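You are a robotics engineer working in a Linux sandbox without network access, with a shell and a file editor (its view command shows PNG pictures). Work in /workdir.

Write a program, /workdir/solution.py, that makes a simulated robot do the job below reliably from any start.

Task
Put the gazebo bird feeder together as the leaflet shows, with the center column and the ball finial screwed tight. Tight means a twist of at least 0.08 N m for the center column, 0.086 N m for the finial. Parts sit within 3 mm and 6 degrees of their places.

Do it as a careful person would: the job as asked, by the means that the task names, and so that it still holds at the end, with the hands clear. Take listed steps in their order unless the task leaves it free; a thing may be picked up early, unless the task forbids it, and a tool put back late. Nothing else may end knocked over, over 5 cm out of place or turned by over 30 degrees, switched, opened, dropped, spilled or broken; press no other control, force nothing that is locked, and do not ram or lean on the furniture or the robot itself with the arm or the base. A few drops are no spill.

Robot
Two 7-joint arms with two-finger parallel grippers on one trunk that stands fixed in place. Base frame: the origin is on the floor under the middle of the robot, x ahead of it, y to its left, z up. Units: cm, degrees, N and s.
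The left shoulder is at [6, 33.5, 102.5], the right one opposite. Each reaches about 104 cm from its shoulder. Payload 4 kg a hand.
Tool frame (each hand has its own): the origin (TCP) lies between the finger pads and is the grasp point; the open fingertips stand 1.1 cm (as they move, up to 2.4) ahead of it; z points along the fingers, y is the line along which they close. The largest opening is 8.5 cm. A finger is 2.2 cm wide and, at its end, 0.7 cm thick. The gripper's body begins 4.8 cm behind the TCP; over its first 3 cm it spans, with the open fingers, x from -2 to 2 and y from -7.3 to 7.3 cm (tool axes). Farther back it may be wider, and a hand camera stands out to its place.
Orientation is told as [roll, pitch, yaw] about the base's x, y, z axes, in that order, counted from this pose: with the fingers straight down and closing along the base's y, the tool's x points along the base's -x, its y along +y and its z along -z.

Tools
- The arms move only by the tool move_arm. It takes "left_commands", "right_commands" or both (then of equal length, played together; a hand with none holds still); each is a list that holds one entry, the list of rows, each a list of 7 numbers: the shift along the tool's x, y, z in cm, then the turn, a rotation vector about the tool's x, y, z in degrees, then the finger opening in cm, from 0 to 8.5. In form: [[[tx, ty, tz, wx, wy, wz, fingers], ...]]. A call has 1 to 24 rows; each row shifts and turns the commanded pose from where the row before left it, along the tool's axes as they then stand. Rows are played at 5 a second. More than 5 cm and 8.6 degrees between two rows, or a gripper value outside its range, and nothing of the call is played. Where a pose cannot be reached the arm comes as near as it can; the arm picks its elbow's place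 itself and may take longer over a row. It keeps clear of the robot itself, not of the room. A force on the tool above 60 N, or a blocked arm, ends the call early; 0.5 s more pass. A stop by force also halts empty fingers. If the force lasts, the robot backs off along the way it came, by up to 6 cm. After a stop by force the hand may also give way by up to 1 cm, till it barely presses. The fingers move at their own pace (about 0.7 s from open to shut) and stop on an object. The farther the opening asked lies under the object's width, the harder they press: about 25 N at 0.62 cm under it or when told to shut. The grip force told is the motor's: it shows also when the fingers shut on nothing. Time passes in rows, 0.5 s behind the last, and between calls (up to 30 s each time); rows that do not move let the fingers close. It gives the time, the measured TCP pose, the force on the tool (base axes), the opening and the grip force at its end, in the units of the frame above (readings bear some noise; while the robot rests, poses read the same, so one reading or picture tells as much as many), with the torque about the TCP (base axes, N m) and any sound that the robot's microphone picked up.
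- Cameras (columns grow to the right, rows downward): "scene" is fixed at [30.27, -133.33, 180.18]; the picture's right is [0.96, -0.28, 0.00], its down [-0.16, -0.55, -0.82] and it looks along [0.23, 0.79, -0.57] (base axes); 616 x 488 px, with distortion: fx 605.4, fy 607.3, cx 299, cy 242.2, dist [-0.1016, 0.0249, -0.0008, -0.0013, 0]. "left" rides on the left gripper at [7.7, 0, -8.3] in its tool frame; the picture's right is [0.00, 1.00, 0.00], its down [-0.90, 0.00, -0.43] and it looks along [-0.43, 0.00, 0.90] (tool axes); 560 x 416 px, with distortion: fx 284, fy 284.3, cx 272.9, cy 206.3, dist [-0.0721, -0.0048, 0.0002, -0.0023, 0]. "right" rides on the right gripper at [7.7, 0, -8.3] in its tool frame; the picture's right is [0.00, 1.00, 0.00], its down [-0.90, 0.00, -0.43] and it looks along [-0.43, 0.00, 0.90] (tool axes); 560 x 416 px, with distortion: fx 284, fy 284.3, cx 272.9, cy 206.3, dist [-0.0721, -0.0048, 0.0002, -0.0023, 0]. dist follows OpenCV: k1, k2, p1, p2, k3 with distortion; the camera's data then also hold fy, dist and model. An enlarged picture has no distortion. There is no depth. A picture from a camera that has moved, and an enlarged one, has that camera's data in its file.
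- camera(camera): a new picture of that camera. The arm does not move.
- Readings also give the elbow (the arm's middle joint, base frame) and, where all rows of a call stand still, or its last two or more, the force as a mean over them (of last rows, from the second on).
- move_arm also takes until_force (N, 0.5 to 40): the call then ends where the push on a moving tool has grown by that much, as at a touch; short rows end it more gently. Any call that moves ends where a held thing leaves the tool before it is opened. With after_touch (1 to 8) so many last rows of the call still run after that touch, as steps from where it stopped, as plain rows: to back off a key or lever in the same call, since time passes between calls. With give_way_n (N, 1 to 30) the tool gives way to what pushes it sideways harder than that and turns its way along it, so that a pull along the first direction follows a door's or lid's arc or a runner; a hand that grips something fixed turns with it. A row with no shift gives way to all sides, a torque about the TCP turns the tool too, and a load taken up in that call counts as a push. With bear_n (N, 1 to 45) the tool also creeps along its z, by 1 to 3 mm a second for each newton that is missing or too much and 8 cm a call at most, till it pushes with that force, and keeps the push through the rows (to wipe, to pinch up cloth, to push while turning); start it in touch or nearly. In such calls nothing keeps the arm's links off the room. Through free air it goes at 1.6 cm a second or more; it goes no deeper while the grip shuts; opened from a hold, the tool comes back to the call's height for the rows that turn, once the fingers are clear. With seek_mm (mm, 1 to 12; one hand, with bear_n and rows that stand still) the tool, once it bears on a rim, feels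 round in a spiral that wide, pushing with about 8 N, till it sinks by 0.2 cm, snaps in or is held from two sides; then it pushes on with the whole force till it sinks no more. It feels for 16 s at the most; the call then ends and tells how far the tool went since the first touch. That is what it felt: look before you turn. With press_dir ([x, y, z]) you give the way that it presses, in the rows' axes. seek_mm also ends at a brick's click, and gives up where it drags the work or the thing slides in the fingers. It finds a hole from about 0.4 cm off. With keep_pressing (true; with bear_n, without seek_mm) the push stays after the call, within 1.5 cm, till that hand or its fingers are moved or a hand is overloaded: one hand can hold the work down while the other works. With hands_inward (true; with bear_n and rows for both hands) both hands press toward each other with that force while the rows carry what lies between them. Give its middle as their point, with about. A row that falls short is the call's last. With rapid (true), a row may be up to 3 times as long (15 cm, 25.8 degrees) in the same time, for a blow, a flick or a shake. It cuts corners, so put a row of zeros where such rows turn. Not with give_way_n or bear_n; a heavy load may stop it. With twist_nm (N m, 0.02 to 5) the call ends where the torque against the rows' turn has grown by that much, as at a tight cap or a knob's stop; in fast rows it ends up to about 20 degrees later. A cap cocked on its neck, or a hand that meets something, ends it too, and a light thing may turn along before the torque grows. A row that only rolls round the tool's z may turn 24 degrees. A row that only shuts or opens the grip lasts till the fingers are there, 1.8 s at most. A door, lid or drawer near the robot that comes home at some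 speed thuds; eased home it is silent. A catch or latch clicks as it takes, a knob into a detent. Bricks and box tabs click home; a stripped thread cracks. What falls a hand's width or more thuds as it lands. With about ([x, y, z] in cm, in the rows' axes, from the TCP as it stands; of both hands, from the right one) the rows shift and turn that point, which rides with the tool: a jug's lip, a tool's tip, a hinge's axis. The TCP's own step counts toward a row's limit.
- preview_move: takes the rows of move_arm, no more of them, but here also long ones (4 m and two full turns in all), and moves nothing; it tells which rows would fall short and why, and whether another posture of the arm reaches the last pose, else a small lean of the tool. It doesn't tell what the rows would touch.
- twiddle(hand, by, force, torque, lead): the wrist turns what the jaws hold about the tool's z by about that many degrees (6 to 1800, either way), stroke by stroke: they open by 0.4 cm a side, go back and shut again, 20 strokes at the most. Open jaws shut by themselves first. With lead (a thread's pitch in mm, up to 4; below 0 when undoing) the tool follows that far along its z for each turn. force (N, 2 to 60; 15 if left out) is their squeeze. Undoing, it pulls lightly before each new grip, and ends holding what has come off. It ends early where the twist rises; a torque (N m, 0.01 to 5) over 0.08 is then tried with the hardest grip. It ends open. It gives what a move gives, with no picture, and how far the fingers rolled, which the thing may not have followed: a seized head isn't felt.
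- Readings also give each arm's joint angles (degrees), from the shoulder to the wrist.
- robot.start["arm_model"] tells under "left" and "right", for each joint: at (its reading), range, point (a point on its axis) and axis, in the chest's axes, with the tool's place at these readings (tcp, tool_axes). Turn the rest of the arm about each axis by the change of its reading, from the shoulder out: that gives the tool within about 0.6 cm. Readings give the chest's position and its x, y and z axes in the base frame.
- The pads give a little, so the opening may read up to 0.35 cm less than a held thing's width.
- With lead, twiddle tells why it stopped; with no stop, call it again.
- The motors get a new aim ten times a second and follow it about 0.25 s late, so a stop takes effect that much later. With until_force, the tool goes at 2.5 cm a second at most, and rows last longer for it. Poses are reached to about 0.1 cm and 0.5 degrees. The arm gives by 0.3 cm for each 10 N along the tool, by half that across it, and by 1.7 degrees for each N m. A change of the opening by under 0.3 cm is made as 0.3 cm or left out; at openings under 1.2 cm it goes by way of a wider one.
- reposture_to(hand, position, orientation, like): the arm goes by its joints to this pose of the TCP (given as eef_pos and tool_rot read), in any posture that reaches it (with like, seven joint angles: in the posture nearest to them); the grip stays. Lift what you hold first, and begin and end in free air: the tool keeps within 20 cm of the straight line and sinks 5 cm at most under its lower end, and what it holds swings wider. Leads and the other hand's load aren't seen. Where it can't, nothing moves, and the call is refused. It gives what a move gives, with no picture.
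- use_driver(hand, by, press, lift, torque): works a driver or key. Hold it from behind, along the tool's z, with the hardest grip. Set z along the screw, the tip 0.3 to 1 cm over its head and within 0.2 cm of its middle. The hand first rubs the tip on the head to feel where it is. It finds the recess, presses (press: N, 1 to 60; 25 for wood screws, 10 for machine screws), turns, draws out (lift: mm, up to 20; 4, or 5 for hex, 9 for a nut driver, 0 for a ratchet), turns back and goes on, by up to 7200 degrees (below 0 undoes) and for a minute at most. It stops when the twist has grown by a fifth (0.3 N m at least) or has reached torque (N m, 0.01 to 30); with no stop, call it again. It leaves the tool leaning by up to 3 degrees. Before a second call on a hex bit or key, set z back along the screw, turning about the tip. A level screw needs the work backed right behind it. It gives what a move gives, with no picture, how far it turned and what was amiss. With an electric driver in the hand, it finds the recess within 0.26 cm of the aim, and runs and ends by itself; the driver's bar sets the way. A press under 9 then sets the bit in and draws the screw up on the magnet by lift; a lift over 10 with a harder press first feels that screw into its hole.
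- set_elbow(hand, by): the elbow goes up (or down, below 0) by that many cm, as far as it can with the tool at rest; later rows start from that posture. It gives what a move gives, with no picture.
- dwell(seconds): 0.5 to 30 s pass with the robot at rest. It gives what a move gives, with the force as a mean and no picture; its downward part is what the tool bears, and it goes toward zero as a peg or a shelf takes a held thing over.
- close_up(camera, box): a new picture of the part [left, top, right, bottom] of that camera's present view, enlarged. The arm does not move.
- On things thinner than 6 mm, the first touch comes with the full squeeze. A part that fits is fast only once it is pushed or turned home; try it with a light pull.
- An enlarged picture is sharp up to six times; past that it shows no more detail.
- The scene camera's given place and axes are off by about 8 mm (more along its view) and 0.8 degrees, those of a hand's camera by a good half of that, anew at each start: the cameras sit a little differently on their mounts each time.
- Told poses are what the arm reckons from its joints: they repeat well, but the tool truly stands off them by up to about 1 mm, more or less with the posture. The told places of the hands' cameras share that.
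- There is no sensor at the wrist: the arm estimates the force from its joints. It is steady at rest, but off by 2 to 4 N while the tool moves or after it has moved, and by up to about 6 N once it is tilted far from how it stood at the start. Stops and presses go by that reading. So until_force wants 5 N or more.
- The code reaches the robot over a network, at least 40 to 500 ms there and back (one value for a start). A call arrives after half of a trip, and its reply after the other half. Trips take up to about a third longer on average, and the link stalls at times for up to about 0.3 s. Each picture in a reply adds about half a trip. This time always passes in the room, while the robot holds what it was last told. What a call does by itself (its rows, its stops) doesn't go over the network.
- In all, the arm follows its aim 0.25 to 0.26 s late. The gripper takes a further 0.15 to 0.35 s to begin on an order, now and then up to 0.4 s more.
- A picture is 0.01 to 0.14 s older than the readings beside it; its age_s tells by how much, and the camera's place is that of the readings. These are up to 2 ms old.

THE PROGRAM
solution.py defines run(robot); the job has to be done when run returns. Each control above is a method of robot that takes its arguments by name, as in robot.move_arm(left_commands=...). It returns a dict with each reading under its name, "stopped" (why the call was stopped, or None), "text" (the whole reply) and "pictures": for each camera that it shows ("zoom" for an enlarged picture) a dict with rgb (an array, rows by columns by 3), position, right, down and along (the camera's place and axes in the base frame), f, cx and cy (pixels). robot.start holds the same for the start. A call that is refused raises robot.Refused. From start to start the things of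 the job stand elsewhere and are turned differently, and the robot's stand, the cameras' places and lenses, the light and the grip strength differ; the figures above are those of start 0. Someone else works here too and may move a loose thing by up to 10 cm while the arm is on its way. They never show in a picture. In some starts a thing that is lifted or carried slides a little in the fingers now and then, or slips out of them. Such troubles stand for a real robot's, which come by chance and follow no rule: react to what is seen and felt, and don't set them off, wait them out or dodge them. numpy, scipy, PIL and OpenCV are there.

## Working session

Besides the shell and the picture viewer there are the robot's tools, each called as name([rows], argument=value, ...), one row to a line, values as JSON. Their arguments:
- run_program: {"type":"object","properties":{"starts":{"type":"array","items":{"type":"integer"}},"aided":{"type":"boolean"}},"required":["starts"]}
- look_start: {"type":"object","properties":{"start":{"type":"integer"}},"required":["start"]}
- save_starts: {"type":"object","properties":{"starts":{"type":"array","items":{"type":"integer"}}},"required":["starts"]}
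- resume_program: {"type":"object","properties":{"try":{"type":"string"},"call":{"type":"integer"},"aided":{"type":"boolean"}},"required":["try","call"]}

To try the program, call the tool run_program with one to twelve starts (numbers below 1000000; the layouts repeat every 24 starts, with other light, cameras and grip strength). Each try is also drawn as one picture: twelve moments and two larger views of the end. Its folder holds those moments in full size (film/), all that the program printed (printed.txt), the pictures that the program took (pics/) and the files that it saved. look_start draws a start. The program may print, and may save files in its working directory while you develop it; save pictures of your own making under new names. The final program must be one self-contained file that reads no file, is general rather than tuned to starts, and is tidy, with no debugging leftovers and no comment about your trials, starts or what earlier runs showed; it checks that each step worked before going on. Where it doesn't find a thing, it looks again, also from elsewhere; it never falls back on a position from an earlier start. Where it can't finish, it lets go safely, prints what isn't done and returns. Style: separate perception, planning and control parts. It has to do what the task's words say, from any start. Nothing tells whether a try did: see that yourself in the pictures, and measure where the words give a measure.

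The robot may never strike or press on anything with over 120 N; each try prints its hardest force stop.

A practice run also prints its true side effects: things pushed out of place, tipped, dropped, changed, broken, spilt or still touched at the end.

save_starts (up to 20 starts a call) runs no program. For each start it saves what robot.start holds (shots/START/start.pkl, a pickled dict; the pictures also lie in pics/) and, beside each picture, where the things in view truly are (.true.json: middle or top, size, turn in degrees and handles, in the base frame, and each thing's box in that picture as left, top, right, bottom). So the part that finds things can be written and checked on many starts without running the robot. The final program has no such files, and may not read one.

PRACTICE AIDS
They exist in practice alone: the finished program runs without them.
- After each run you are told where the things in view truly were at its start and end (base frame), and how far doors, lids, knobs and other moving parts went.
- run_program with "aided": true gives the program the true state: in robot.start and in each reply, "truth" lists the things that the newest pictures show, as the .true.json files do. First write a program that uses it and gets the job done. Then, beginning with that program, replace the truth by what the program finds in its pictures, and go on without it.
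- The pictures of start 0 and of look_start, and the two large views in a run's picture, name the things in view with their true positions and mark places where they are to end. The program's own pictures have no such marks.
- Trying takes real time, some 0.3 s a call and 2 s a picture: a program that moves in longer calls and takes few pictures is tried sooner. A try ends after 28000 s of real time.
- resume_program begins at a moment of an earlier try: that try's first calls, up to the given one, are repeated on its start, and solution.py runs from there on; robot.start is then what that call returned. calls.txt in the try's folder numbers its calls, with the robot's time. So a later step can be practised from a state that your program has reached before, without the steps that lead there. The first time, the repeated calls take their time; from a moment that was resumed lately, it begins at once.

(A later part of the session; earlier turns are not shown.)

run_program(starts=[182,183,184,185,186,187,189,191])

```text
start 182: the program ran to its end; ended at 2027 s after 991 calls; force stops 0; side effects: none; picture: runs/055_start182/film.png
truly, at the start (base frame, cm): feeder base middle [71.5, 4.0, 75.3], turned -90.0 degrees; gazebo post middle [53.6, 29.4, 80.0], turned -98.0 degrees; gazebo post middle [52.9, 25.0, 80.0], turned -98.0 degrees; gazebo post middle [52.3, 20.6, 80.0], turned -98.0 degrees; shingle roof middle [78.2, 35.7, 78.7], turned -105.0 degrees; gazebo post middle [57.7, 28.7, 80.0], turned -98.0 degrees; gazebo post middle [57.1, 24.4, 80.0], turned -98.0 degrees; gazebo post middle [56.5, 20.0, 80.0], turned -98.0 degrees; eave ring middle [78.4, -20.7, 74.7], turned 133.0 degrees; seed tube middle [86.1, 4.8, 78.8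], turned -162.0 degrees; gazebo railing middle [52.9, -12.3, 77.3], turned -83.0 degrees; gazebo railing middle [53.7, -18.4, 77.3], turned -83.0 degrees; gazebo railing middle [54.4, -24.6, 77.3], turned -83.0 degrees; gazebo railing middle [57.3, -11.7, 77.3], turned -83.0 degrees; gazebo railing middle [58.0, -17.9, 77.3], turned -83.0 degrees; gazebo railing middle [58.8, -24.1, 77.3], turned -83.0 degrees
truly, at the end (base frame, cm): feeder base middle [63.4, 1.2, 75.3], turned -33.0 degrees; gazebo post middle [69.8, 4.4, 80.6], turned 102.0 degrees; gazebo post middle [63.8, 8.3, 80.6], turned 69.0 degrees; gazebo post middle [57.3, 5.1, 80.6], turned 87.0 degrees; shingle roof middle [63.3, 1.2, 90.1], turned 87.0 degrees; gazebo post middle [62.9, -6.0, 80.6], turned 117.0 degrees; gazebo post middle [69.3, -2.8, 80.6], turned 114.0 degrees; gazebo post middle [56.9, -2.1, 80.6], turned 116.0 degrees; eave ring middle [63.3, 1.2, 85.5], turned -94.0 degrees; seed tube middle [63.4, 1.1, 80.0], turned 17.0 degrees; gazebo railing middle [69.6, 0.9, 77.9], turned -93.0 degrees; gazebo railing middle [60.5, 6.7, 77.9], turned -153.0 degrees; gazebo railing middle [66.7, 6.4, 77.9], turned 147.0 degrees; gazebo railing middle [60.0, -4.1, 77.9], turned 147.0 degrees; gazebo railing middle [66.2, -4.4, 77.9], turned -152.0 degrees; gazebo railing middle [57.1, 1.4, 77.9], turned 87.0 degrees
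Looking again, as the eave ring slipped out of the fingers.
The bird feeder is put together.

start 183: the program ran to its end; ended at 1876 s after 954 calls; force stops 0; side effects: none; picture: runs/055_start183/film.png
truly, at the start (base frame, cm): feeder base middle [73.8, 4.7, 75.3], turned 174.0 degrees; gazebo post middle [54.3, 30.4, 80.0], turned -87.0 degrees; gazebo post middle [54.6, 26.0, 80.0], turned -87.0 degrees; gazebo post middle [54.8, 21.6, 80.0], turned -87.0 degrees; shingle roof middle [76.3, 31.9, 78.7], turned 21.0 degrees; gazebo post middle [58.5, 30.6, 80.0], turned -87.0 degrees; gazebo post middle [58.8, 26.2, 80.0], turned -87.0 degrees; gazebo post middle [59.0, 21.9, 80.0], turned -87.0 degrees; eave ring middle [62.3, -37.4, 74.7], turned 9.0 degrees; seed tube middle [80.2, -11.4, 78.8], turned 21.0 degrees; gazebo railing middle [54.5, -9.6, 77.3], turned -99.0 degrees; gazebo railing middle [53.4, -15.8, 77.3], turned -99.0 degrees; gazebo railing middle [52.4, -21.9, 77.3], turned -99.0 degrees; gazebo railing middle [58.8, -10.4, 77.3], turned -99.0 degrees; gazebo railing middle [57.8, -16.5, 77.3], turned -99.0 degrees; gazebo railing middle [56.8, -22.6, 77.3], turned -99.0 degrees
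truly, at the end (base frame, cm): feeder base middle [60.9, 3.7, 75.3], turned -171.0 degrees; gazebo post middle [65.4, -1.9, 80.6], turned 129.0 degrees; gazebo post middle [63.5, 10.5, 80.6], turned 129.0 degrees; gazebo post middle [68.0, 4.8, 80.6], turned 99.0 degrees; shingle roof middle [60.9, 3.8, 90.1], turned -171.0 degrees; gazebo post middle [56.3, 9.3, 80.6], turned 84.0 degrees; gazebo post middle [58.2, -3.0, 80.6], turned 159.0 degrees; gazebo post middle [53.8, 2.6, 80.6], turned 128.0 degrees; eave ring middle [60.8, 3.7, 85.5], turned -111.0 degrees; seed tube middle [60.8, 3.7, 80.0], turned -89.0 degrees; gazebo railing middle [66.7, 1.5, 77.9], turned -111.0 degrees; gazebo railing middle [55.0, 5.9, 77.9], turned -111.0 degrees; gazebo railing middle [56.0, -0.3, 77.9], turned 129.0 degrees; gazebo railing middle [65.7, 7.7, 77.9], turned 129.0 degrees; gazebo railing middle [59.8, 9.9, 77.9], turned 9.0 degrees; gazebo railing middle [61.9, -2.5, 77.9], turned 9.0 degrees
Looking again, as the left hand's fingers met something.
The bird feeder is put together.

start 184: the program ran to its end; ended at 2040 s after 1045 calls; force stops 0; side effects: none; picture: runs/055_start184/film.png
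truly, at the start (base frame, cm): feeder base middle [77.1, 9.9, 75.3], turned -11.0 degrees; gazebo post middle [54.7, 33.1, 80.0], turned -90.0 degrees; gazebo post middle [54.7, 28.7, 80.0], turned -90.0 degrees; gazebo post middle [54.6, 24.3, 80.0], turned -90.0 degrees; shingle roof middle [73.4, 37.9, 78.7], turned 97.0 degrees; gazebo post middle [58.9, 33.1, 80.0], turned -90.0 degrees; gazebo post middle [58.9, 28.7, 80.0], turned -90.0 degrees; gazebo post middle [58.8, 24.3, 80.0], turned -90.0 degrees; eave ring middle [75.1, -31.7, 74.7], turned -97.0 degrees; seed tube middle [70.3, -8.6, 78.8], turned 168.0 degrees; gazebo railing middle [52.3, -8.8, 77.3], turned -88.0 degrees; gazebo railing middle [52.5, -15.0, 77.3], turned -88.0 degrees; gazebo railing middle [52.7, -21.2, 77.3], turned -88.0 degrees; gazebo railing middle [56.7, -8.7, 77.3], turned -88.0 degrees; gazebo railing middle [56.9, -14.9, 77.3], turned -88.0 degrees; gazebo railing middle [57.1, -21.1, 77.3], turned -88.0 degrees
truly, at the end (base frame, cm): feeder base middle [63.0, 6.1, 75.3], turned 74.0 degrees; gazebo post middle [65.0, 13.1, 80.6], turned 164.0 degrees; gazebo post middle [58.0, 11.4, 80.6], turned 179.0 degrees; gazebo post middle [61.0, -0.8, 80.6], turned 163.0 degrees; shingle roof middle [62.9, 6.2, 90.1], turned 14.0 degrees; gazebo post middle [56.0, 4.4, 80.6], turned 149.0 degrees; gazebo post middle [68.0, 1.0, 80.6], turned 134.0 degrees; gazebo post middle [70.0, 7.8, 80.6], turned 178.0 degrees; eave ring middle [63.1, 6.2, 85.5], turned -167.0 degrees; seed tube middle [63.1, 6.1, 80.0], turned 80.0 degrees; gazebo railing middle [67.5, 10.5, 77.9], turned -46.0 degrees; gazebo railing middle [58.5, 1.7, 77.9], turned -46.0 degrees; gazebo railing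 middle [57.0, 7.8, 77.9], turned 74.0 degrees; gazebo railing middle [64.6, 0.1, 77.9], turned -166.0 degrees; gazebo railing middle [61.5, 12.2, 77.9], turned -166.0 degrees; gazebo railing middle [69.1, 4.4, 77.9], turned 74.0 degrees
Looking again, as the eave ring is not where it was.
Looking again, as the right hand's fingers met something.
Looking again, as the right hand's fingers met something.
The bird feeder is put together.

start 185: the program ran to its end; ended at 1997 s after 926 calls; force stops 0; side effects: none; picture: runs/055_start185/film.png
truly, at the start (base frame, cm): feeder base middle [73.2, 9.3, 75.3], turned 91.0 degrees; gazebo post middle [53.8, 26.1, 80.0], turned -77.0 degrees; gazebo post middle [54.7, 21.8, 80.0], turned -77.0 degrees; gazebo post middle [55.7, 17.5, 80.0], turned -77.0 degrees; shingle roof middle [88.6, 37.2, 78.7], turned -78.0 degrees; gazebo post middle [57.9, 27.0, 80.0], turned -77.0 degrees; gazebo post middle [58.8, 22.7, 80.0], turned -77.0 degrees; gazebo post middle [59.8, 18.4, 80.0], turned -77.0 degrees; eave ring middle [76.7, -25.7, 74.7], turned -80.0 degrees; seed tube middle [66.1, -8.9, 78.8], turned -38.0 degrees; gazebo railing middle [53.8, -7.3, 77.3], turned -88.0 degrees; gazebo railing middle [54.0, -13.5, 77.3], turned -88.0 degrees; gazebo railing middle [54.2, -19.7, 77.3], turned -88.0 degrees; gazebo railing middle [58.2, -7.1, 77.3], turned -88.0 degrees; gazebo railing middle [58.4, -13.3, 77.3], turned -88.0 degrees; gazebo railing middle [58.6, -19.5, 77.3], turned -88.0 degrees
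truly, at the end (base frame, cm): feeder base middle [66.4, 5.5, 75.3], turned 39.0 degrees; gazebo post middle [59.7, 8.1, 80.6], turned 39.0 degrees; gazebo post middle [67.5, -1.7, 80.6], turned 8.0 degrees; gazebo post middle [72.0, 10.0, 80.6], turned -7.0 degrees; shingle roof middle [66.5, 5.5, 90.1], turned -21.0 degrees; gazebo post middle [65.3, 12.6, 80.6], turned 12.0 degrees; gazebo post middle [73.2, 2.8, 80.6], turned -22.0 degrees; gazebo post middle [60.8, 0.9, 80.6], turned 38.0 degrees; eave ring middle [66.4, 5.4, 85.5], turned 39.0 degrees; seed tube middle [66.4, 5.5, 80.0], turned 61.0 degrees; gazebo railing middle [64.2, -0.4, 77.9], turned -21.0 degrees; gazebo railing middle [70.4, 0.6, 77.9], turned 39.0 degrees; gazebo railing middle [60.2, 4.4, 77.9], turned -81.0 degrees; gazebo railing middle [62.4, 10.3, 77.9], turned 39.0 degrees; gazebo railing middle [72.6, 6.5, 77.9], turned 99.0 degrees; gazebo railing middle [68.6, 11.3, 77.9], turned -21.0 degrees
The bird feeder is put together.

start 186: the program ran to its end; ended at 1287 s after 480 calls; force stops 3, the hardest at 66 N; side effects: feeder rail3 is still touched; picture: runs/055_start186/film.png
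truly, at the start (base frame, cm): feeder base middle [74.4, 14.5, 75.3], turned -74.0 degrees; gazebo post middle [54.0, 40.5, 80.0], turned -89.0 degrees; gazebo post middle [54.1, 36.1, 80.0], turned -89.0 degrees; gazebo post middle [54.2, 31.7, 80.0], turned -89.0 degrees; shingle roof middle [74.8, 47.4, 78.7], turned 105.0 degrees; gazebo post middle [58.2, 40.5, 80.0], turned -89.0 degrees; gazebo post middle [58.3, 36.1, 80.0], turned -89.0 degrees; gazebo post middle [58.4, 31.7, 80.0], turned -89.0 degrees; eave ring middle [82.0, -28.8, 74.7], turned 175.0 degrees; seed tube middle [68.8, -4.4, 78.8], turned 167.0 degrees; gazebo railing middle [55.0, -2.3, 77.3], turned -90.0 degrees; gazebo railing middle [55.0, -8.5, 77.3], turned -90.0 degrees; gazebo railing middle [55.0, -14.7, 77.3], turned -90.0 degrees; gazebo railing middle [59.4, -2.3, 77.3], turned -90.0 degrees; gazebo railing middle [59.4, -8.5, 77.3], turned -90.0 degrees; gazebo railing middle [59.4, -14.7, 77.3], turned -90.0 degrees
truly, at the end (base frame, cm): feeder base middle [64.3, 14.2, 75.3], turned 47.0 degrees; gazebo post middle [54.0, 40.5, 80.0], turned -89.0 degrees; gazebo post middle [54.1, 36.1, 80.0], turned -89.0 degrees; gazebo post middle [54.2, 31.7, 80.0], turned -89.0 degrees; shingle roof middle [74.8, 47.4, 78.7], turned 105.0 degrees; gazebo post middle [58.2, 40.5, 80.0], turned -89.0 degrees; gazebo post middle [58.3, 36.1, 80.0], turned -89.0 degrees; gazebo post middle [58.4, 31.7, 80.0], turned -89.0 degrees; eave ring middle [82.0, -28.8, 74.7], turned 175.0 degrees; seed tube middle [64.4, 14.2, 80.0], turned 173.0 degrees; gazebo railing middle [55.0, -2.3, 77.3], turned -90.0 degrees; gazebo railing middle [55.0, -8.5, 77.3], turned -90.0 degrees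; gazebo railing middle [71.6, -45.2, 84.2], turned 170.0 degrees; gazebo railing middle [59.4, -2.3, 77.3], turned -90.0 degrees; gazebo railing middle [59.4, -8.5, 77.3], turned -90.0 degrees; gazebo railing middle [59.4, -14.7, 77.3], turned -90.0 degrees
Looking again, as the right hand has no clear way.
Looking again, as the right hand has no clear way.
Looking again, as the right hand has no clear way.
Looking again, as the railing sits too badly in the fingers.
Looking again, as the right hand was stopped on its way.
Looking again, as the right hand was stopped on its way.
avel
    if not self.follow(route):
           ~~~~~~~~~~~^^^^^^^
  File "solution.py", line 1630, in follow
    raise Mishap(f"the {self.side} hand was stopped on its way")
          ~~~~~~^^^^^^^^^^^^^^^^^^^^^^^^^^^^^^^^^^^^^^^^^^^^^^^^
  File "solution.py", line 2227, in mi
    if DEV[k]>6: raise RuntimeError('dev abort')
                 ^^^^^^^^^^^^^^^^^^^^^^^^^^^^^^^
RuntimeError: dev abort

start 187: the program ran to its end; ended at 1843 s after 923 calls; force stops 0; side effects: none; picture: runs/055_start187/film.png
truly, at the start (base frame, cm): feeder base middle [77.2, -2.7, 75.3], turned -166.0 degrees; gazebo post middle [54.9, 22.3, 80.0], turned -95.0 degrees; gazebo post middle [54.5, 17.9, 80.0], turned -95.0 degrees; gazebo post middle [54.1, 13.5, 80.0], turned -95.0 degrees; shingle roof middle [78.0, 36.1, 78.7], turned 24.0 degrees; gazebo post middle [59.0, 21.9, 80.0], turned -95.0 degrees; gazebo post middle [58.7, 17.5, 80.0], turned -95.0 degrees; gazebo post middle [58.3, 13.2, 80.0], turned -95.0 degrees; eave ring middle [75.4, -35.7, 74.7], turned 60.0 degrees; seed tube middle [74.6, -19.3, 78.8], turned 79.0 degrees; gazebo railing middle [53.7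, -22.5, 77.3], turned -87.0 degrees; gazebo railing middle [54.1, -28.7, 77.3], turned -87.0 degrees; gazebo railing middle [54.4, -34.9, 77.3], turned -87.0 degrees; gazebo railing middle [58.1, -22.3, 77.3], turned -87.0 degrees; gazebo railing middle [58.5, -28.5, 77.3], turned -87.0 degrees; gazebo railing middle [58.8, -34.7, 77.3], turned -87.0 degrees
truly, at the end (base frame, cm): feeder base middle [63.1, -4.5, 75.3], turned -66.0 degrees; gazebo post middle [58.9, -10.4, 80.6], turned 158.0 degrees; gazebo post middle [67.4, 1.3, 80.6], turned 144.0 degrees; gazebo post middle [56.0, -3.7, 80.6], turned 174.0 degrees; shingle roof middle [63.1, -4.5, 90.1], turned -66.0 degrees; gazebo post middle [66.0, -11.1, 80.6], turned -171.0 degrees; gazebo post middle [60.2, 2.1, 80.6], turned 129.0 degrees; gazebo post middle [70.3, -5.3, 80.6], turned 174.0 degrees; eave ring middle [63.2, -4.5, 85.5], turned -6.0 degrees; seed tube middle [63.1, -4.5, 80.0], turned -17.0 degrees; gazebo railing middle [57.4, -7.1, 77.9], turned -66.0 degrees; gazebo railing middle [62.5, -10.7, 77.9], turned 174.0 degrees; gazebo railing middle [58.1, -0.8, 77.9], turned 54.0 degrees; gazebo railing middle [68.8, -1.9, 77.9], turned -66.0 degrees; gazebo railing middle [63.7, 1.7, 77.9], turned 174.0 degrees; gazebo railing middle [68.2, -8.1, 77.9], turned 54.0 degrees
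The bird feeder is put together.

start 189: the program ran to its end; ended at 2113 s after 932 calls; force stops 0; side effects: none; picture: runs/055_start189/film.png
truly, at the start (base frame, cm): feeder base middle [68.8, 9.7, 75.3], turned -93.0 degrees; gazebo post middle [59.1, 36.7, 80.0], turned -116.0 degrees; gazebo post middle [57.2, 32.7, 80.0], turned -116.0 degrees; gazebo post middle [55.3, 28.7, 80.0], turned -116.0 degrees; shingle roof middle [81.6, 39.6, 78.7], turned 84.0 degrees; gazebo post middle [62.9, 34.8, 80.0], turned -116.0 degrees; gazebo post middle [61.0, 30.9, 80.0], turned -116.0 degrees; gazebo post middle [59.1, 26.9, 80.0], turned -116.0 degrees; eave ring middle [79.1, -28.7, 74.7], turned -159.0 degrees; seed tube middle [88.2, 11.7, 78.8], turned -156.0 degrees; gazebo railing middle [57.1, -12.2, 77.3], turned -98.0 degrees; gazebo railing middle [56.3, -18.3, 77.3], turned -98.0 degrees; gazebo railing middle [55.4, -24.4, 77.3], turned -98.0 degrees; gazebo railing middle [61.4, -12.7, 77.3], turned -98.0 degrees; gazebo railing middle [60.6, -18.9, 77.3], turned -98.0 degrees; gazebo railing middle [59.8, -25.0, 77.3], turned -98.0 degrees
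truly, at the end (base frame, cm): feeder base middle [64.5, 7.9, 75.3], turned 154.0 degrees; gazebo post middle [70.6, 11.9, 80.6], turned -147.0 degrees; gazebo post middle [64.1, 15.1, 80.6], turned -176.0 degrees; gazebo post middle [71.0, 4.7, 80.6], turned -147.0 degrees; shingle roof middle [64.6, 7.9, 90.1], turned 34.0 degrees; gazebo post middle [65.0, 0.7, 80.6], turned -176.0 degrees; gazebo post middle [58.5, 3.9, 80.6], turned -132.0 degrees; gazebo post middle [58.1, 11.1, 80.6], turned -116.0 degrees; eave ring middle [64.5, 8.0, 85.5], turned -147.0 degrees; seed tube middle [64.5, 7.9, 80.0], turned -92.0 degrees; gazebo railing middle [68.0, 2.7, 77.9], turned 35.0 degrees; gazebo railing middle [61.0, 13.1, 77.9], turned 34.0 degrees; gazebo railing middle [70.8, 8.3, 77.9], turned -86.0 degrees; gazebo railing middle [61.8, 2.3, 77.9], turned 154.0 degrees; gazebo railing middle [58.3, 7.5, 77.9], turned -86.0 degrees; gazebo railing middle [67.3, 13.5, 77.9], turned 154.0 degrees
The bird feeder is put together.

start 191: the program ran to its end; ended at 2442 s after 1094 calls; force stops 0; side effects: none; picture: runs/055_start191/film.png
truly, at the start (base frame, cm): feeder base middle [76.1, 11.7, 75.3], turned 120.0 degrees; gazebo post middle [53.1, 29.2, 80.0], turned -80.0 degrees; gazebo post middle [53.9, 24.9, 80.0], turned -80.0 degrees; gazebo post middle [54.7, 20.6, 80.0], turned -80.0 degrees; shingle roof middle [77.1, 37.2, 78.7], turned 172.0 degrees; gazebo post middle [57.3, 30.0, 80.0], turned -80.0 degrees; gazebo post middle [58.0, 25.6, 80.0], turned -80.0 degrees; gazebo post middle [58.8, 21.3, 80.0], turned -80.0 degrees; eave ring middle [76.7, -31.4, 74.7], turned -106.0 degrees; seed tube middle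 [71.7, -10.0, 78.8], turned 91.0 degrees; gazebo railing middle [57.6, -11.5, 77.3], turned -90.0 degrees; gazebo railing middle [57.6, -17.7, 77.3], turned -90.0 degrees; gazebo railing middle [57.6, -23.9, 77.3], turned -90.0 degrees; gazebo railing middle [62.0, -11.5, 77.3], turned -90.0 degrees; gazebo railing middle [62.0, -17.7, 77.3], turned -90.0 degrees; gazebo railing middle [62.0, -23.9, 77.3], turned -90.0 degrees
truly, at the end (base frame, cm): feeder base middle [64.0, 3.1, 75.3], turned 16.0 degrees; gazebo post middle [65.7, 10.1, 80.6], turned -105.0 degrees; gazebo post middle [57.0, 1.1, 80.6], turned -104.0 degrees; gazebo post middle [69.1, -1.8, 80.6], turned -119.0 degrees; shingle roof middle [64.0, 3.1, 90.1], turned 136.0 degrees; gazebo post middle [58.8, 8.2, 80.6], turned -104.0 degrees; gazebo post middle [70.9, 5.2, 80.6], turned -89.0 degrees; gazebo post middle [62.2, -3.8, 80.6], turned -134.0 degrees; eave ring middle [64.0, 3.2, 85.5], turned -104.0 degrees; seed tube middle [64.0, 3.1, 80.0], turned -31.0 degrees; gazebo railing middle [62.2, 9.1, 77.9], turned 16.0 degrees; gazebo railing middle [70.1, 1.7, 77.9], turned -104.0 degrees; gazebo railing middle [65.7, -2.8, 77.9], turned 16.0 degrees; gazebo railing middle [57.9, 4.6, 77.9], turned -104.0 degrees; gazebo railing middle [59.7, -1.4, 77.9], turned 136.0 degrees; gazebo railing middle [68.3, 7.7, 77.9], turned 136.0 degrees
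Looking again, as the railing slipped out of the fingers.
The bird feeder is put together.
```

```bash
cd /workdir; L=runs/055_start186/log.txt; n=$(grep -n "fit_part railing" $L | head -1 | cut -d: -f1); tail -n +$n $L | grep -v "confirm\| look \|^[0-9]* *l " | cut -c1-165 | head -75
```

```text
# fit_part railing | call 258 real 753
# approach right railing [ 55.06 -14.81  74.65] yaw -90.0 lean [-0.  0.] pick -90/-47.0/0.0 place [63.63 20.76 80.68] 167/-47.0/0.0 cost 6.1 | call 258 real 754
259    r 7r [59.04 -6.89 86.  ] -96/-50.9/0.6 F [ 3.  0. -2.] Tz 0.42 g 1.56 0 q [ -8  50 -18  95 -59  44 -52] t 638.8  
260    r 7r [ 55.12 -22.19  84.87] -90/-47.3/-0.1 F [ 2. -1.  0.] Tz 0.28 g 1.56 0 q [-20  49 -11  94 -45  60 -46] t 641.1  
  track railing rack [57.23 -8.54 74.04] yaw -90.0 lean [-0.  0.] moved [-0.04  0.07 -0.01] [-0. -0. -0.] sup ['0.98/381'] 
262    r 10r [ 54.91 -18.76  81.85] -90/-46.9/0.0 F [2. 0. 1.] Tz 0.39 g 1.56 0 q [-17  51 -12  96 -48  54 -44] t 645.0  
263    r 4r [ 55.08 -17.44  80.64] -90/-46.9/0.0 F [ 2. -1.  1.] Tz 0.37 g 1.56 0 q [-16  53 -13  96 -49  51 -44] t 646.7  
264    r 2r [ 55.02 -16.89  80.1 ] -90/-46.9/0.0 F [ 2. -2.  0.] Tz 0.37 g 1.56 0 q [-16  53 -13  96 -50  50 -43] t 648.0  
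265    r 1r [ 55.03 -16.92  80.12] -90/-46.9/0.0 F [ 2. -2.  1.] Tz 0.39 g 0.91 21 q [-16  53 -13  96 -50  50 -43] t 649.5  
266    r 7r [ 55.01 -16.97  83.61] -90/-46.8/0.1 F [ 0. -0. -1.] Tz 0.16 g 0.91 21 q [-16  49 -12  96 -49  53 -47] t 651.9  
!!! MISHAP the right hand has no clear way | call 266
# recover | call 266 real 790
267    r 16r [ 55.02 -17.12 109.99] -90/-46.8/0.0 F [ 1. -1. -1.] Tz 0.07 g 0.88 21 q [-14  28 -10  79 -43  82 -75] t 676.1  
268    r 12r [ 62.8  -26.69 106.61] -102/-36.3/-1.1 F [ 1. -0. -0.] Tz 0.11 g 0.88 20 q [-14  34  -2  66 -36  82 -85] t 679.9  
269    r 11r [ 65.99 -38.03 107.05] -115/-24.8/-0.2 F [0. 1. 1.] Tz 0.04 g 0.88 21 q [-15  38   6  54 -28  87 -95] t 683.0  
# take_stock | call 279 real 845
  find finial [ 57.41 -28.31  75.87] yaw 0.6 lean [  0.6 -57.1] 0.7321428571428571 
  fallen finial [ 57.41 -28.34  75.83] yaw 0.6 lean [  0.6 -57.1] tilt 94 sup 0.73  | call 279
  fallen finial [ 57.39 -28.23  75.79] yaw 0.7 lean [  0.7 -57.1] tilt 94 sup 0.88  | call 302
# fit_part railing | call 302 real 936
  TRY railing [-13.4   56.71  25.96] 18.1 [ -4.6 -21.1] False
!!! MISHAP the right hand has no clear way | call 302
# recover | call 302 real 955
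303    r 5r [ 65.97 -38.08 110.  ] -115/-24.8/-0.1 F [ 2. -1. -2.] Tz 0.18 g 0.88 21 q [-15  38   6  48 -28  92 -97] t 802.8  
304    r 5r [ 66.01 -37.91 106.95] -115/-24.8/-0.1 F [3. 0. 2.] Tz 0.32 g 0.88 20 q [-15  37   6  54 -28  86 -95] t 804.8  
# take_stock | call 316 real 1012
# put_down | call 316 real 1014
317    r 19r [ 67.46 -36.39  83.84] -107/-2.6/3.3 F [-1. -0.  2.] Tz 0.04 g 0.88 21 q [  1  50  11  70 -12  58 -95] t 839.3  
318    r 7r [ 68.59 -39.42  82.85] -98/20.9/3.3 F [-1.  2.  3.] Tz 0.09 g 0.88 21 q [  14   57   22   62    3   63 -101] t 841.6  
319    r 7r [ 65.74 -39.31  82.01] -90/43.0/0.1 F [-1.  0.  5.] Tz 0.03 g 0.88 21 q [  29   63   32   68   16   63 -108] t 843.9  
320    r set_elbow [ 65.75 -39.28  82.  ] -90/42.9/0.1 F [-0. -1.  4.] Tz 0.05 g 0.88 21 q [  21   60   15   68   31   67 -118] t 845.7  [('right hand out of reach, 
  track railing [ 65.78 -44.75  79.78] yaw -97.8 lean [-0.2 57.3] moved [ 0.01 -0.   -0.02] [ 0.2  0.  -0. ] sup ['0.97/37', '0.25/32'] 
323    r 13r [ 65.63 -39.23  78.51] -90/43.4/0.2 F [-2.  1.  5.] Tz 0.1 g 0.88 21 q [  22   64   16   68   31   64 -121] t 850.8  
324    r 1r [ 65.64 -39.27  78.39] -90/43.4/0.2 F [-2. -0.  4.] Tz 0.19 g 1.64 0 q [  22   64   16   68   31   64 -121] t 852.5  
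325    r 8r [ 65.61 -34.35  83.56] -90/43.4/0.2 F [0. 0. 3.] Tz -0.11 g 1.64 0 q [  25   61   16   63   29   73 -119] t 855.0  
# fit_part railing | call 325 real 1038
# set_aside railing [ 65.67 -44.77  76.3 ] yaw 50.9 lean [ 0.  57.3] | call 325 real 1039
# approach right railing [ 65.67 -44.77  76.3 ] yaw 50.9 lean [ 0.  57.3] pick -90/-0.0/0.0 place [ 65.67 -42.87  78.97] -90/-0.0/0.0 cost 5.3 | call 325 real 1043
327    r 8r [ 65.76 -40.9   85.94] -90/-0.1/0.2 F [-2.  1.  1.] Tz 0.09 g 1.92 0 q [-11  49  -7  66   6  65 -86] t 862.5  
  track railing [ 65.66 -44.81  76.3 ] yaw 174.1 lean [ 0.1 57.3] moved [-0.01 -0.04  0.  ] [ 0.   0.  -0.1] sup ['1.00/87'] 
329    r 9r [ 65.54 -40.88  81.41] -90/0.2/-0.3 F [ 0. -0.  1.] Tz 0.02 g 1.92 0 q [-10  52  -6  68   6  60 -86] t 866.1  
330    r 4r [ 65.74 -40.96  79.53] -90/-0.0/0.2 F [-2.  2.  3.] Tz 0.1 g 1.92 0 q [-11  54  -6  69   6  57 -86] t 867.8  
331    r 2r [ 65.62 -40.96  79.  ] -90/-0.5/0.0 F [-0.  2.  3.] Tz 0.11 g 1.92 0 q [-11  54  -6  70   5  57 -86] t 869.1  
332    r 1r [ 65.61 -40.88  79.04] -90/-0.3/-0.2 F [-1.  2.  0.] Tz 0.07 g 0.88 21 q [-11  54  -6  69   6  57 -86] t 870.7  
333    r 7r [ 65.65 -40.92  82.53] -90/-0.3/-0.2 F [-0.  1. -0.] Tz -0.11 g 0.88 21 q [-11  52  -7  68   6  61 -86] t 873.0  
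334    r 5r [ 65.65 -42.85  82.51] -90/0.2/0.0 F [0. 2. 1.] Tz 0.02 g 0.88 21 q [-13  52  -7  67   6  61 -84] t 874.9  
  track railing [ 65.68 -46.76  79.78] yaw -89.3 lean [-0.1 57.3] moved [ 0.02  0.04 -0.03] [ 0.2 -0.   0. ] sup ['0.98/41', '0.35/49'] 
337    r 12r [ 65.74 -42.83  79.  ] -90/-0.2/-0.1 F [-1.  0.  6.] Tz 0.09 g 0.88 21 q [-13  55  -6  68   6  58 -84] t 879.8  
338    r 1r [ 65.67 -42.86  78.92] -90/-0.2/-0.1 F [-1.  1. -0.] Tz 0.08 g 1.92 0 q [-13  55  -6  68   6  57 -84] t 881.4  
339    r 8r [ 65.67 -42.91  85.93] -90/-0.2/-0.1 F [-0.  1.  0.] Tz -0.04 g 1.92 0 q [-13  50  -8  65   6  66 -84] t 883.9  
# set_aside railing [ 65.67 -46.77  76.3 ] yaw 77.0 lean [ 0.  57.3] | call 339 real 1067
# approach right railing [ 65.67 -46.77  76.3 ] yaw 77.0 lean [ 0.  57.3] pick -90/-0.0/0.0 place [ 65.67 -44.87  78.97] -90/-0.0/0.0 cost 5.3 | call 339 real 1074
  track railing [ 65.78 -46.76  76.3 ] yaw 177.5 lean [-0.2 57.3] moved [0.11 0.01 0.  ] [0.  0.  0.2] sup ['1.00/96'] 
342    r 9r [ 65.77 -42.85  81.52] -90/-0.2/-0.2 F [-0.  2.  2.] Tz 0.03 g 1.92 0 q [-13  53  -7  67   6  61 -84] t 892.5  
343    r 4r [ 65.74 -42.84  79.52] -90/0.2/0.1 F [1. 1. 2.] Tz 0.08 g 1.92 0 q [-12  54  -6  68   6  58 -85] t 894.2  
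344    r 2r [ 65.8  -42.84  79.03] -90/0.2/0.1 F [-0.  1.  2.] Tz 0.04 g 1.92 0 q [-12  55  -6  68   6  57 -85] t 895.5  
345    r 1r [ 65.8  -42.84  79.05] -89/0.2/0.1 F [-1.  2.  3.] Tz 0.0 g 0.91 21 q [-12  54  -7  69   7  57 -84] t 897.2  
346    r 7r [ 65.8  -42.86  82.54] -89/0.2/0.2 F [-1.  2. -2.] Tz -0.1 g 0.91 21 q [-12  52  -6  67   6  61 -84] t 899.5  
347    r 5r [ 65.62 -44.91  82.42] -90/-0.3/-0.1 F [0. 3. 1.] Tz 0.08 g 0.88 21 q [-15  52  -6  66   6  62 -82] t 901.5  
  track railing [ 65.64 -48.74  79.93] yaw 95.9 lean [ 0.3 57.3] moved [0.04 0.06 0.29] [1.4 0.1 0. ] sup ['0.97/38', '0.57/44'] 
350    r 13r [ 65.69 -44.8   79.08] -90/1.7/0.1 F [-1.  1.  2.] Tz 0.04 g 0.88 21 q [-13  55  -6  68   8  57 -84] t 906.8 stopped in row 13 (right hand): FORCE 
351    r 2r [ 65.66 -44.82  79.08] -90/1.6/0.3 F [-1.  2.  2.] Tz 0.04 g 0.88 21 q [-14  54  -6  68   8  57 -84] t 908.6 stopped in row 2 (right hand): FORCE 
352    r 1r [ 65.66 -44.82  79.08] -90/1.6/0.3 F [-1.  2.  2.] Tz 0.06 g 1.92 0 q [-14  54  -6  68   8  57 -84] t 910.0  
353    r 8r [ 65.58 -44.65  86.13] -90/1.6/0.4 F [ 0.  1. -0.] Tz -0.09 g 1.92 0 q [-13  49  -6  65   7  65 -84] t 912.6  
# approach right railing [ 65.67 -48.77  76.3 ] yaw 76.5 lean [ 0.  57.3] pick 90/-25.0/0.0 place [62.69 20.99 79.87] -13/65.0/-0.0 cost 5.3 | call 353 real 1099
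355    r 8r [ 64.04 -43.64  86.  ] -43/-3.9/-8.1 F [-2.  2.  0.] Tz 0.08 g 1.92 0 q [-14  54 -16  57  17  79 -44] t 916.5  
356    r 8r [ 62.3  -42.5   85.94] 5/-14.0/-9.7 F [-1.  2.  1.] Tz -0.06 g 1.92 0 q [-12  56 -21  56  28  85  -5] t 919.1  
357    r 8r [ 60.64 -41.37  85.79] 53/-21.9/-3.1 F [-2.  1.  2.] Tz 0.01 g 1.92 0 q [-12  54 -28  66  40  82  30] t 921.6  
358    r 7r [ 65.7  -41.17  85.89] 90/-24.8/0.1 F [-2.  2.  1.] Tz 0.06 g 1.92 0 q [-11  55 -33  68  53  77  59] t 923.9  
359    r set_elbow [ 65.67 -41.16  85.84] 90/-24.9/0.1 F [-2.  0.  2.] Tz 0.03 g 1.92 0 q [ -5  52 -19  68  42  72  64] t 925.5  [('right hand out of reach, approach
  track railing [ 65.74 -48.79  76.3 ] yaw 177.8 lean [ 0.8 57.3] moved [ 0.07 -0.03  0.  ] [ 0.   0.  -0.8] sup ['0.75/112'] 
361    r 9r [ 65.86 -43.04  81.73] 89/-25.3/0.0 F [-1.  1.  3.] Tz 0.07 g 1.92 0 q [ -6  56 -18  69  44  67  62] t 929.0  
362    r 4r [ 65.76 -43.86  80.12] 89/-24.8/0.1 F [-1.  1.  3.] Tz 0.16 g 1.92 0 q [ -6  57 -18  70  44  65  62] t 930.8  
363    r 2r [ 65.79 -44.06  79.46] 89/-24.8/0.1 F [-0.  2.  4.] Tz 0.08 g 1.92 0 q [ -7  57 -17  70  45  64  62] t 932.1  
364    r 1r [ 65.81 -44.04  79.51] 89/-24.8/0.1 F [-0.  2.  4.] Tz 0.07 g 0.88 21 q [ -7  57 -17  70  45  64  62] t 933.8  
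```

View /workdir/runs/055_start186/film.png

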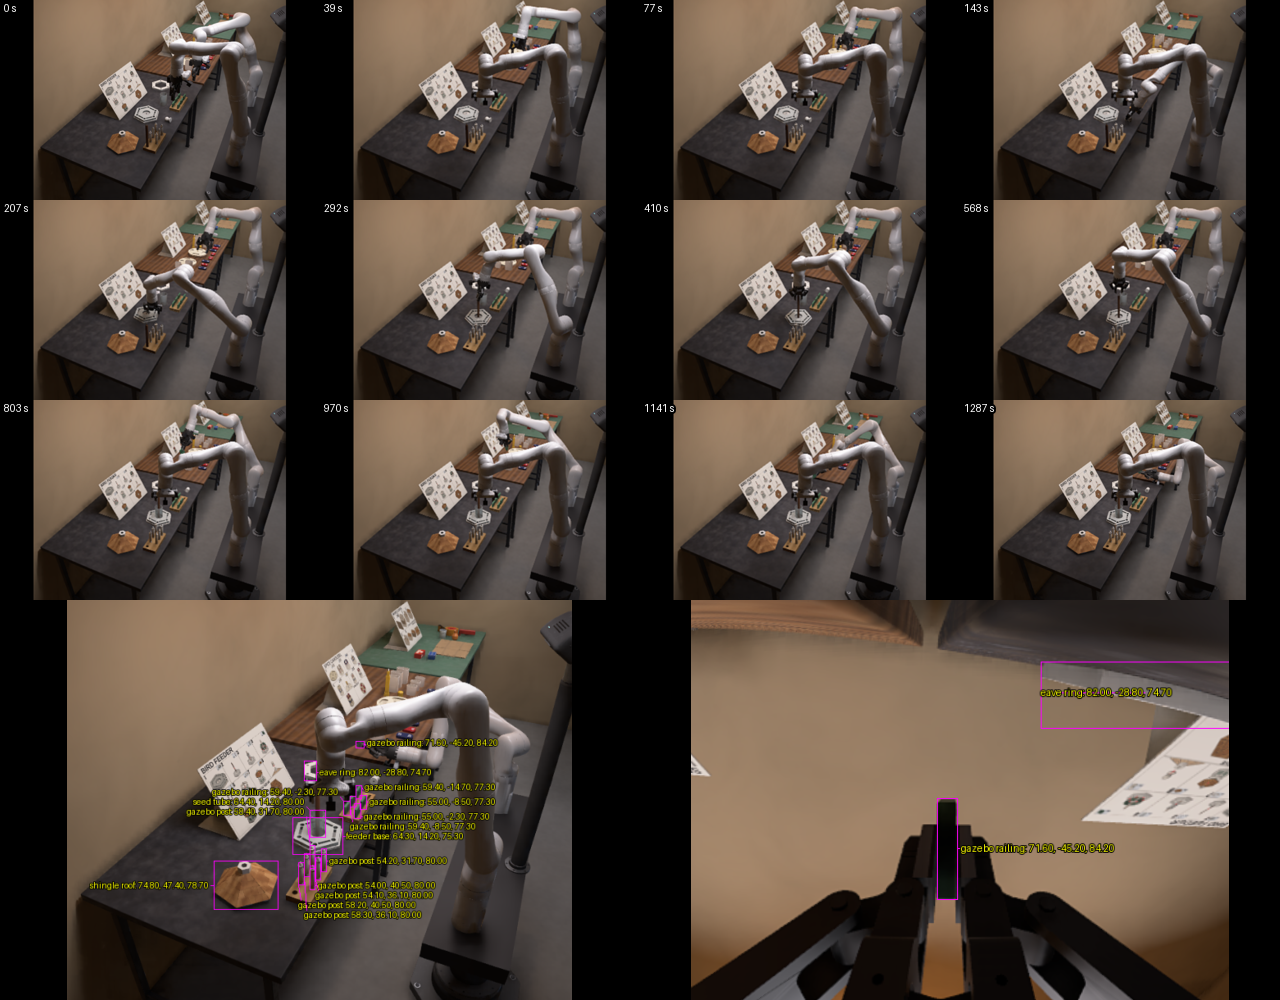

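```bash
cd /workdir; L=runs/055_start186/log.txt; n=$(grep -n "^364 " $L | cut -d: -f1); tail -n +$n $L | grep -v "confirm\| look \|^[0-9]* *l \|^  File\|^    " | cut -c1-200 | sed 's/\[(.right hand.*//' | head -52; grep "^# approach.*base\|^# make_room\|^# set_aside" $L | cut -c1-170 | head -4
```

```text
364    r 1r [ 65.81 -44.04  79.51] 89/-24.8/0.1 F [-0.  2.  4.] Tz 0.07 g 0.88 21 q [ -7  57 -17  70  45  64  62] t 933.8  
365    r 7r [ 65.82 -44.02  83.01] 89/-24.8/0.1 F [-1.  1.  0.] Tz -0.19 g 0.88 22 q [ -7  54 -18  69  43  68  64] t 936.1  
!!! MISHAP the right hand has no clear way | call 365
# recover | call 365 real 1212
366    r 16r [ 65.76 -43.99 110.03] 89/-24.8/0.1 F [-1.  2.  1.] Tz -0.02 g 0.88 22 q [ -4  45 -19  36  38 102  87] t 970.2  
367    r 8r [ 67.15 -45.83 101.99] 91/-14.8/-11.0 F [-0.  0.  3.] Tz 0.0 g 0.88 21 q [-18  38 -26  63  32  72  81] t 976.6  
368    r 15r [ 71.1  -41.41  85.56] 72/7.3/-14.4 F [-1.  0.  3.] Tz 0.01 g 0.88 20 q [-24  50 -27  74  22  46  67] t 980.5  
369    r 7r [ 73.53 -41.5   85.45] 52/30.0/-10.6 F [1. 1. 1.] Tz 0.04 g 0.88 21 q [-37  55 -38  77   9  34  66] t 982.7  
370    r set_elbow [ 73.5  -41.49  85.42] 52/29.9/-10.7 F [ 2. -1.  1.] Tz 0.22 g 0.88 20 q [-28  50 -20  78 -16  35  85] t 985.0  
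371    r 7r [ 75.   -41.2   84.57] 35/49.4/0.1 F [ 4. -1.  1.] Tz 0.48 g 0.88 21 q [-45  60 -40  85 -31  20  92] t 987.3  
372    r set_elbow [ 74.98 -41.1   84.6 ] 35/49.4/0.1 F [ 5. -3. -1.] Tz 0.79 g 0.88 21 q [-30  53 -12  86 -69  34 118] t 989.8  
373    r 8r [ 78.43 -45.69  85.63] 9/40.3/16.6 F [ 3. -1.  1.] Tz 0.38 g 0.88 21 q [-21  53   3  76 -63  38  72] t 992.3  
374    r 8r [ 79.6  -43.97  83.67] -22/22.9/27.8 F [ 3. -2.  1.] Tz 0.34 g 0.88 21 q [-10  55  16  70 -59  43  29] t 994.8  
375    r 8r [ 81.4  -42.62  84.99] -57/1.3/27.2 F [ 2. -1.  1.] Tz 0.13 g 0.88 20 q [ -4  60  28  54 -53  59 -18] t 997.3  
376    r 8r [ 73.79 -39.8   84.6 ] -89/-16.1/16.9 F [ 2. -1. -0.] Tz 0.21 g 0.88 21 q [  0  56  33  66 -55  64 -43] t 999.8  
377    r 11r [ 69.94 -38.98  95.83] -103/-21.9/8.9 F [ 1.  1. -1.] Tz 0.04 g 0.88 20 q [  1  47  38  63 -52  79 -63] t 1002.9  
378    r set_elbow [ 69.89 -38.99  95.83] -103/-21.9/8.9 F [2. 0. 1.] Tz 0.04 g 0.88 20 q [ -7  44  20  63 -39  73 -69] t 1004.7  
379    r 11r [ 65.99 -37.94 106.99] -115/-24.8/0.3 F [ 2.  0. -1.] Tz 0.17 g 0.88 21 q [ -7  38  23  55 -39  90 -89] t 1007.8  
380    r set_elbow [ 65.99 -37.92 106.96] -115/-24.8/0.3 F [ 2.  0. -1.] Tz 0.17 g 0.88 21 q [ -7  38  23  55 -39  90 -89] t 1009.0  
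# take_stock | call 392 real 1279
# fit_part railing | call 392 real 1280
  TRY railing [-14.37  51.99  28.57] -11.6 [11.6 56.1] False
393    r 15r [ 68.99 -28.74  92.85] -99/-11.4/12.7 F [2. 1. 1.] Tz 0.12 g 0.88 20 q [ 11  40  23  75 -30  56 -79] t 1048.8  
394    r 13r [ 70.06 -14.8   86.94] -80/6.1/20.5 F [2. 0. 2.] Tz 0.0 g 0.88 21 q [ 35  47  29  78 -18  40 -87] t 1052.5  
395    r 9r [72.94 -6.29 84.25] -58/25.3/22.1 F [ 2. -1.  2.] Tz 0.13 g 0.88 21 q [ 50  58  37  70  -8  37 -91] t 1055.2  
396    r set_elbow [72.96 -6.32 84.27] -58/25.2/22.2 F [2. 0. 2.] Tz -0.01 g 0.88 20 q [  36   54    9   69   30   40 -116] t 1057.8  
397    r 11r [62.66  0.18 84.9 ] -38/44.1/17.1 F [ 5. -1.  1.] Tz 0.01 g 0.88 20 q [  62   53   23   86   46   36 -131] t 1060.8  
398    r 10r [61.38  7.75 92.06] -31/51.6/10.6 F [ 2. -3.  3.] Tz 0.16 g 0.88 21 q [  67   54   20   70   45   55 -118] t 1063.8  
399    r 10r [54.89 15.13 93.84] -25/58.1/2.6 F [ 3. -4.  4.] Tz 0.47 g 0.88 21 q [  75   58   20   61   46   68 -111] t 1066.7  
400    r 6r [54.52 18.11 90.92] -20/64.1/-5.4 F [ 4. -4.  5.] Tz 0.53 g 0.88 21 q [  78   67   21   54   49   71 -106] t 1068.8  
401    r 6r [56.36 22.18 88.01] -13/64.9/-0.3 F [ 5. -4.  3.] Tz 0.52 g 0.88 21 q [  78   70   22   54   52   62 -112] t 1070.9  
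402    r 7r [62.69 21.02 86.47] -13/65.3/0.4 F [ 4. -2.  4.] Tz 0.36 g 0.88 21 q [  72   73   23   49   52   58 -110] t 1073.2  
403    r set_elbow [62.67 21.03 86.46] -13/65.3/0.4 F [ 4. -3.  4.] Tz 0.43 g 0.88 21 q [  68   72   12   49   63   62 -113] t 1074.7  
# insert | call 403 real 1318
  track base [64.41 14.13 73.98] yaw 46.9 lean [-0.  0.] moved [-0.   -0.06  0.01] [ 0. -0.  0.] sup ['0.90/234', '0.88/318'] 
  track railing [65.75 20.34 81.69] yaw -13.1 lean [-0.1 -0.4] moved [-0.06  0.01 -0.02] [ 0.   0.1 -0. ] sup ['0.48/42', '0.08/49'] 
!!! MISHAP the railing sits too badly in the fingers | call 405
# recover | call 405 real 1323
406    r 13r [ 62.71  21.   108.04] -13/65.3/0.4 F [ 4. -5.  3.] Tz 0.56 g 0.88 21 q [ 67  58  10  38  58  73 -89] t 1080.9  
407    r 17r [68.27  4.32 97.81] -27/53.3/11.6 F [ 3. -1.  3.] Tz 0.15 g 0.88 20 q [  54   48   10   69   56   53 -114] t 1087.9  
408    r 10r [70.19 -3.52 90.32] -45/37.5/20.1 F [ 2. -1.  2.] Tz 0.05 g 0.88 21 q [  43   49    6   74   46   45 -122] t 1090.8  
409    r 6r [71.78 -7.92 88.51] -64/20.1/22.8 F [1. 0. 3.] Tz 0.0 g 0.88 21 q [  30   48   -1   70   33   45 -118] t 1092.9  
410    r 16r [ 75.77 -25.65  86.7 ] -84/2.5/19.7 F [0. 2. 1.] Tz 0.02 g 0.88 21 q [   1   50  -12   68   18   45 -103] t 1097.0  
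411    r 7r [ 73.66 -29.57  90.47] -101/-12.7/11.2 F [ 0.  1. -1.] Tz -0.05 g 0.88 21 q [ -11   49  -19   62    4   57 -102] t 1099.3  
412    r 17r [ 65.86 -38.02 106.89] -115/-25.0/0.2 F [ 2.  1. -2.] Tz 0.06 g 0.88 21 q [ -28   40  -25   54   -8   82 -105] t 1103.6  
413    r set_elbow [ 65.86 -38.02 106.88] -115/-25.0/0.2 F [0. 0. 0.] Tz 0.1 g 0.88 20 q [ -24   38  -15   55  -15   83 -101] t 1105.2  
# take_stock | call 426 real 1363
# put_down | call 426 real 1364
427    r 19r [ 70.87 -40.51  83.8 ] -129/-40.5/7.4 F [ 4. -0.  2.] Tz 0.35 g 0.88 21 q [-37  53 -25  85 -34  32 -74] t 1140.8  
428    r 7r [ 69.91 -46.43  81.25] -144/-56.7/10.8 F [ 6. -3.  2.] Tz 0.79 g 0.88 21 q [-63  72 -55  97 -43   6 -48] t 1143.1  
429    r set_elbow [ 69.93 -46.37  81.22] -144/-56.7/10.8 F [ 3. -3.  2.] Tz 0.63 g 0.88 21 q [-43  58 -17  98 -93  37 -16] t 1146.4  
430    r 6r [ 67.4  -48.47  84.63] -159/-73.8/9.4 F [ 5. -4.  2.] Tz 0.79 g 0.88 21 q [ -51   62  -21  111 -120   54   12] t 1148.5  
# make_room | call 36 real 234
# set_aside finial [54.93 14.06 75.8 ] yaw 84.3 lean [56.9 -5.6] | call 36 real 267
# approach left base [74.51 14.38 73.98] yaw 45.6 lean [0. 0.] pick -74/15.0/-0.0 place [59.06 14.74 77.55] -89/15.0/0.0 cost 0.0 | call 56 real 379
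# set_aside railing [ 65.67 -44.77  76.3 ] yaw 50.9 lean [ 0.  57.3] | call 325 real 1039
```

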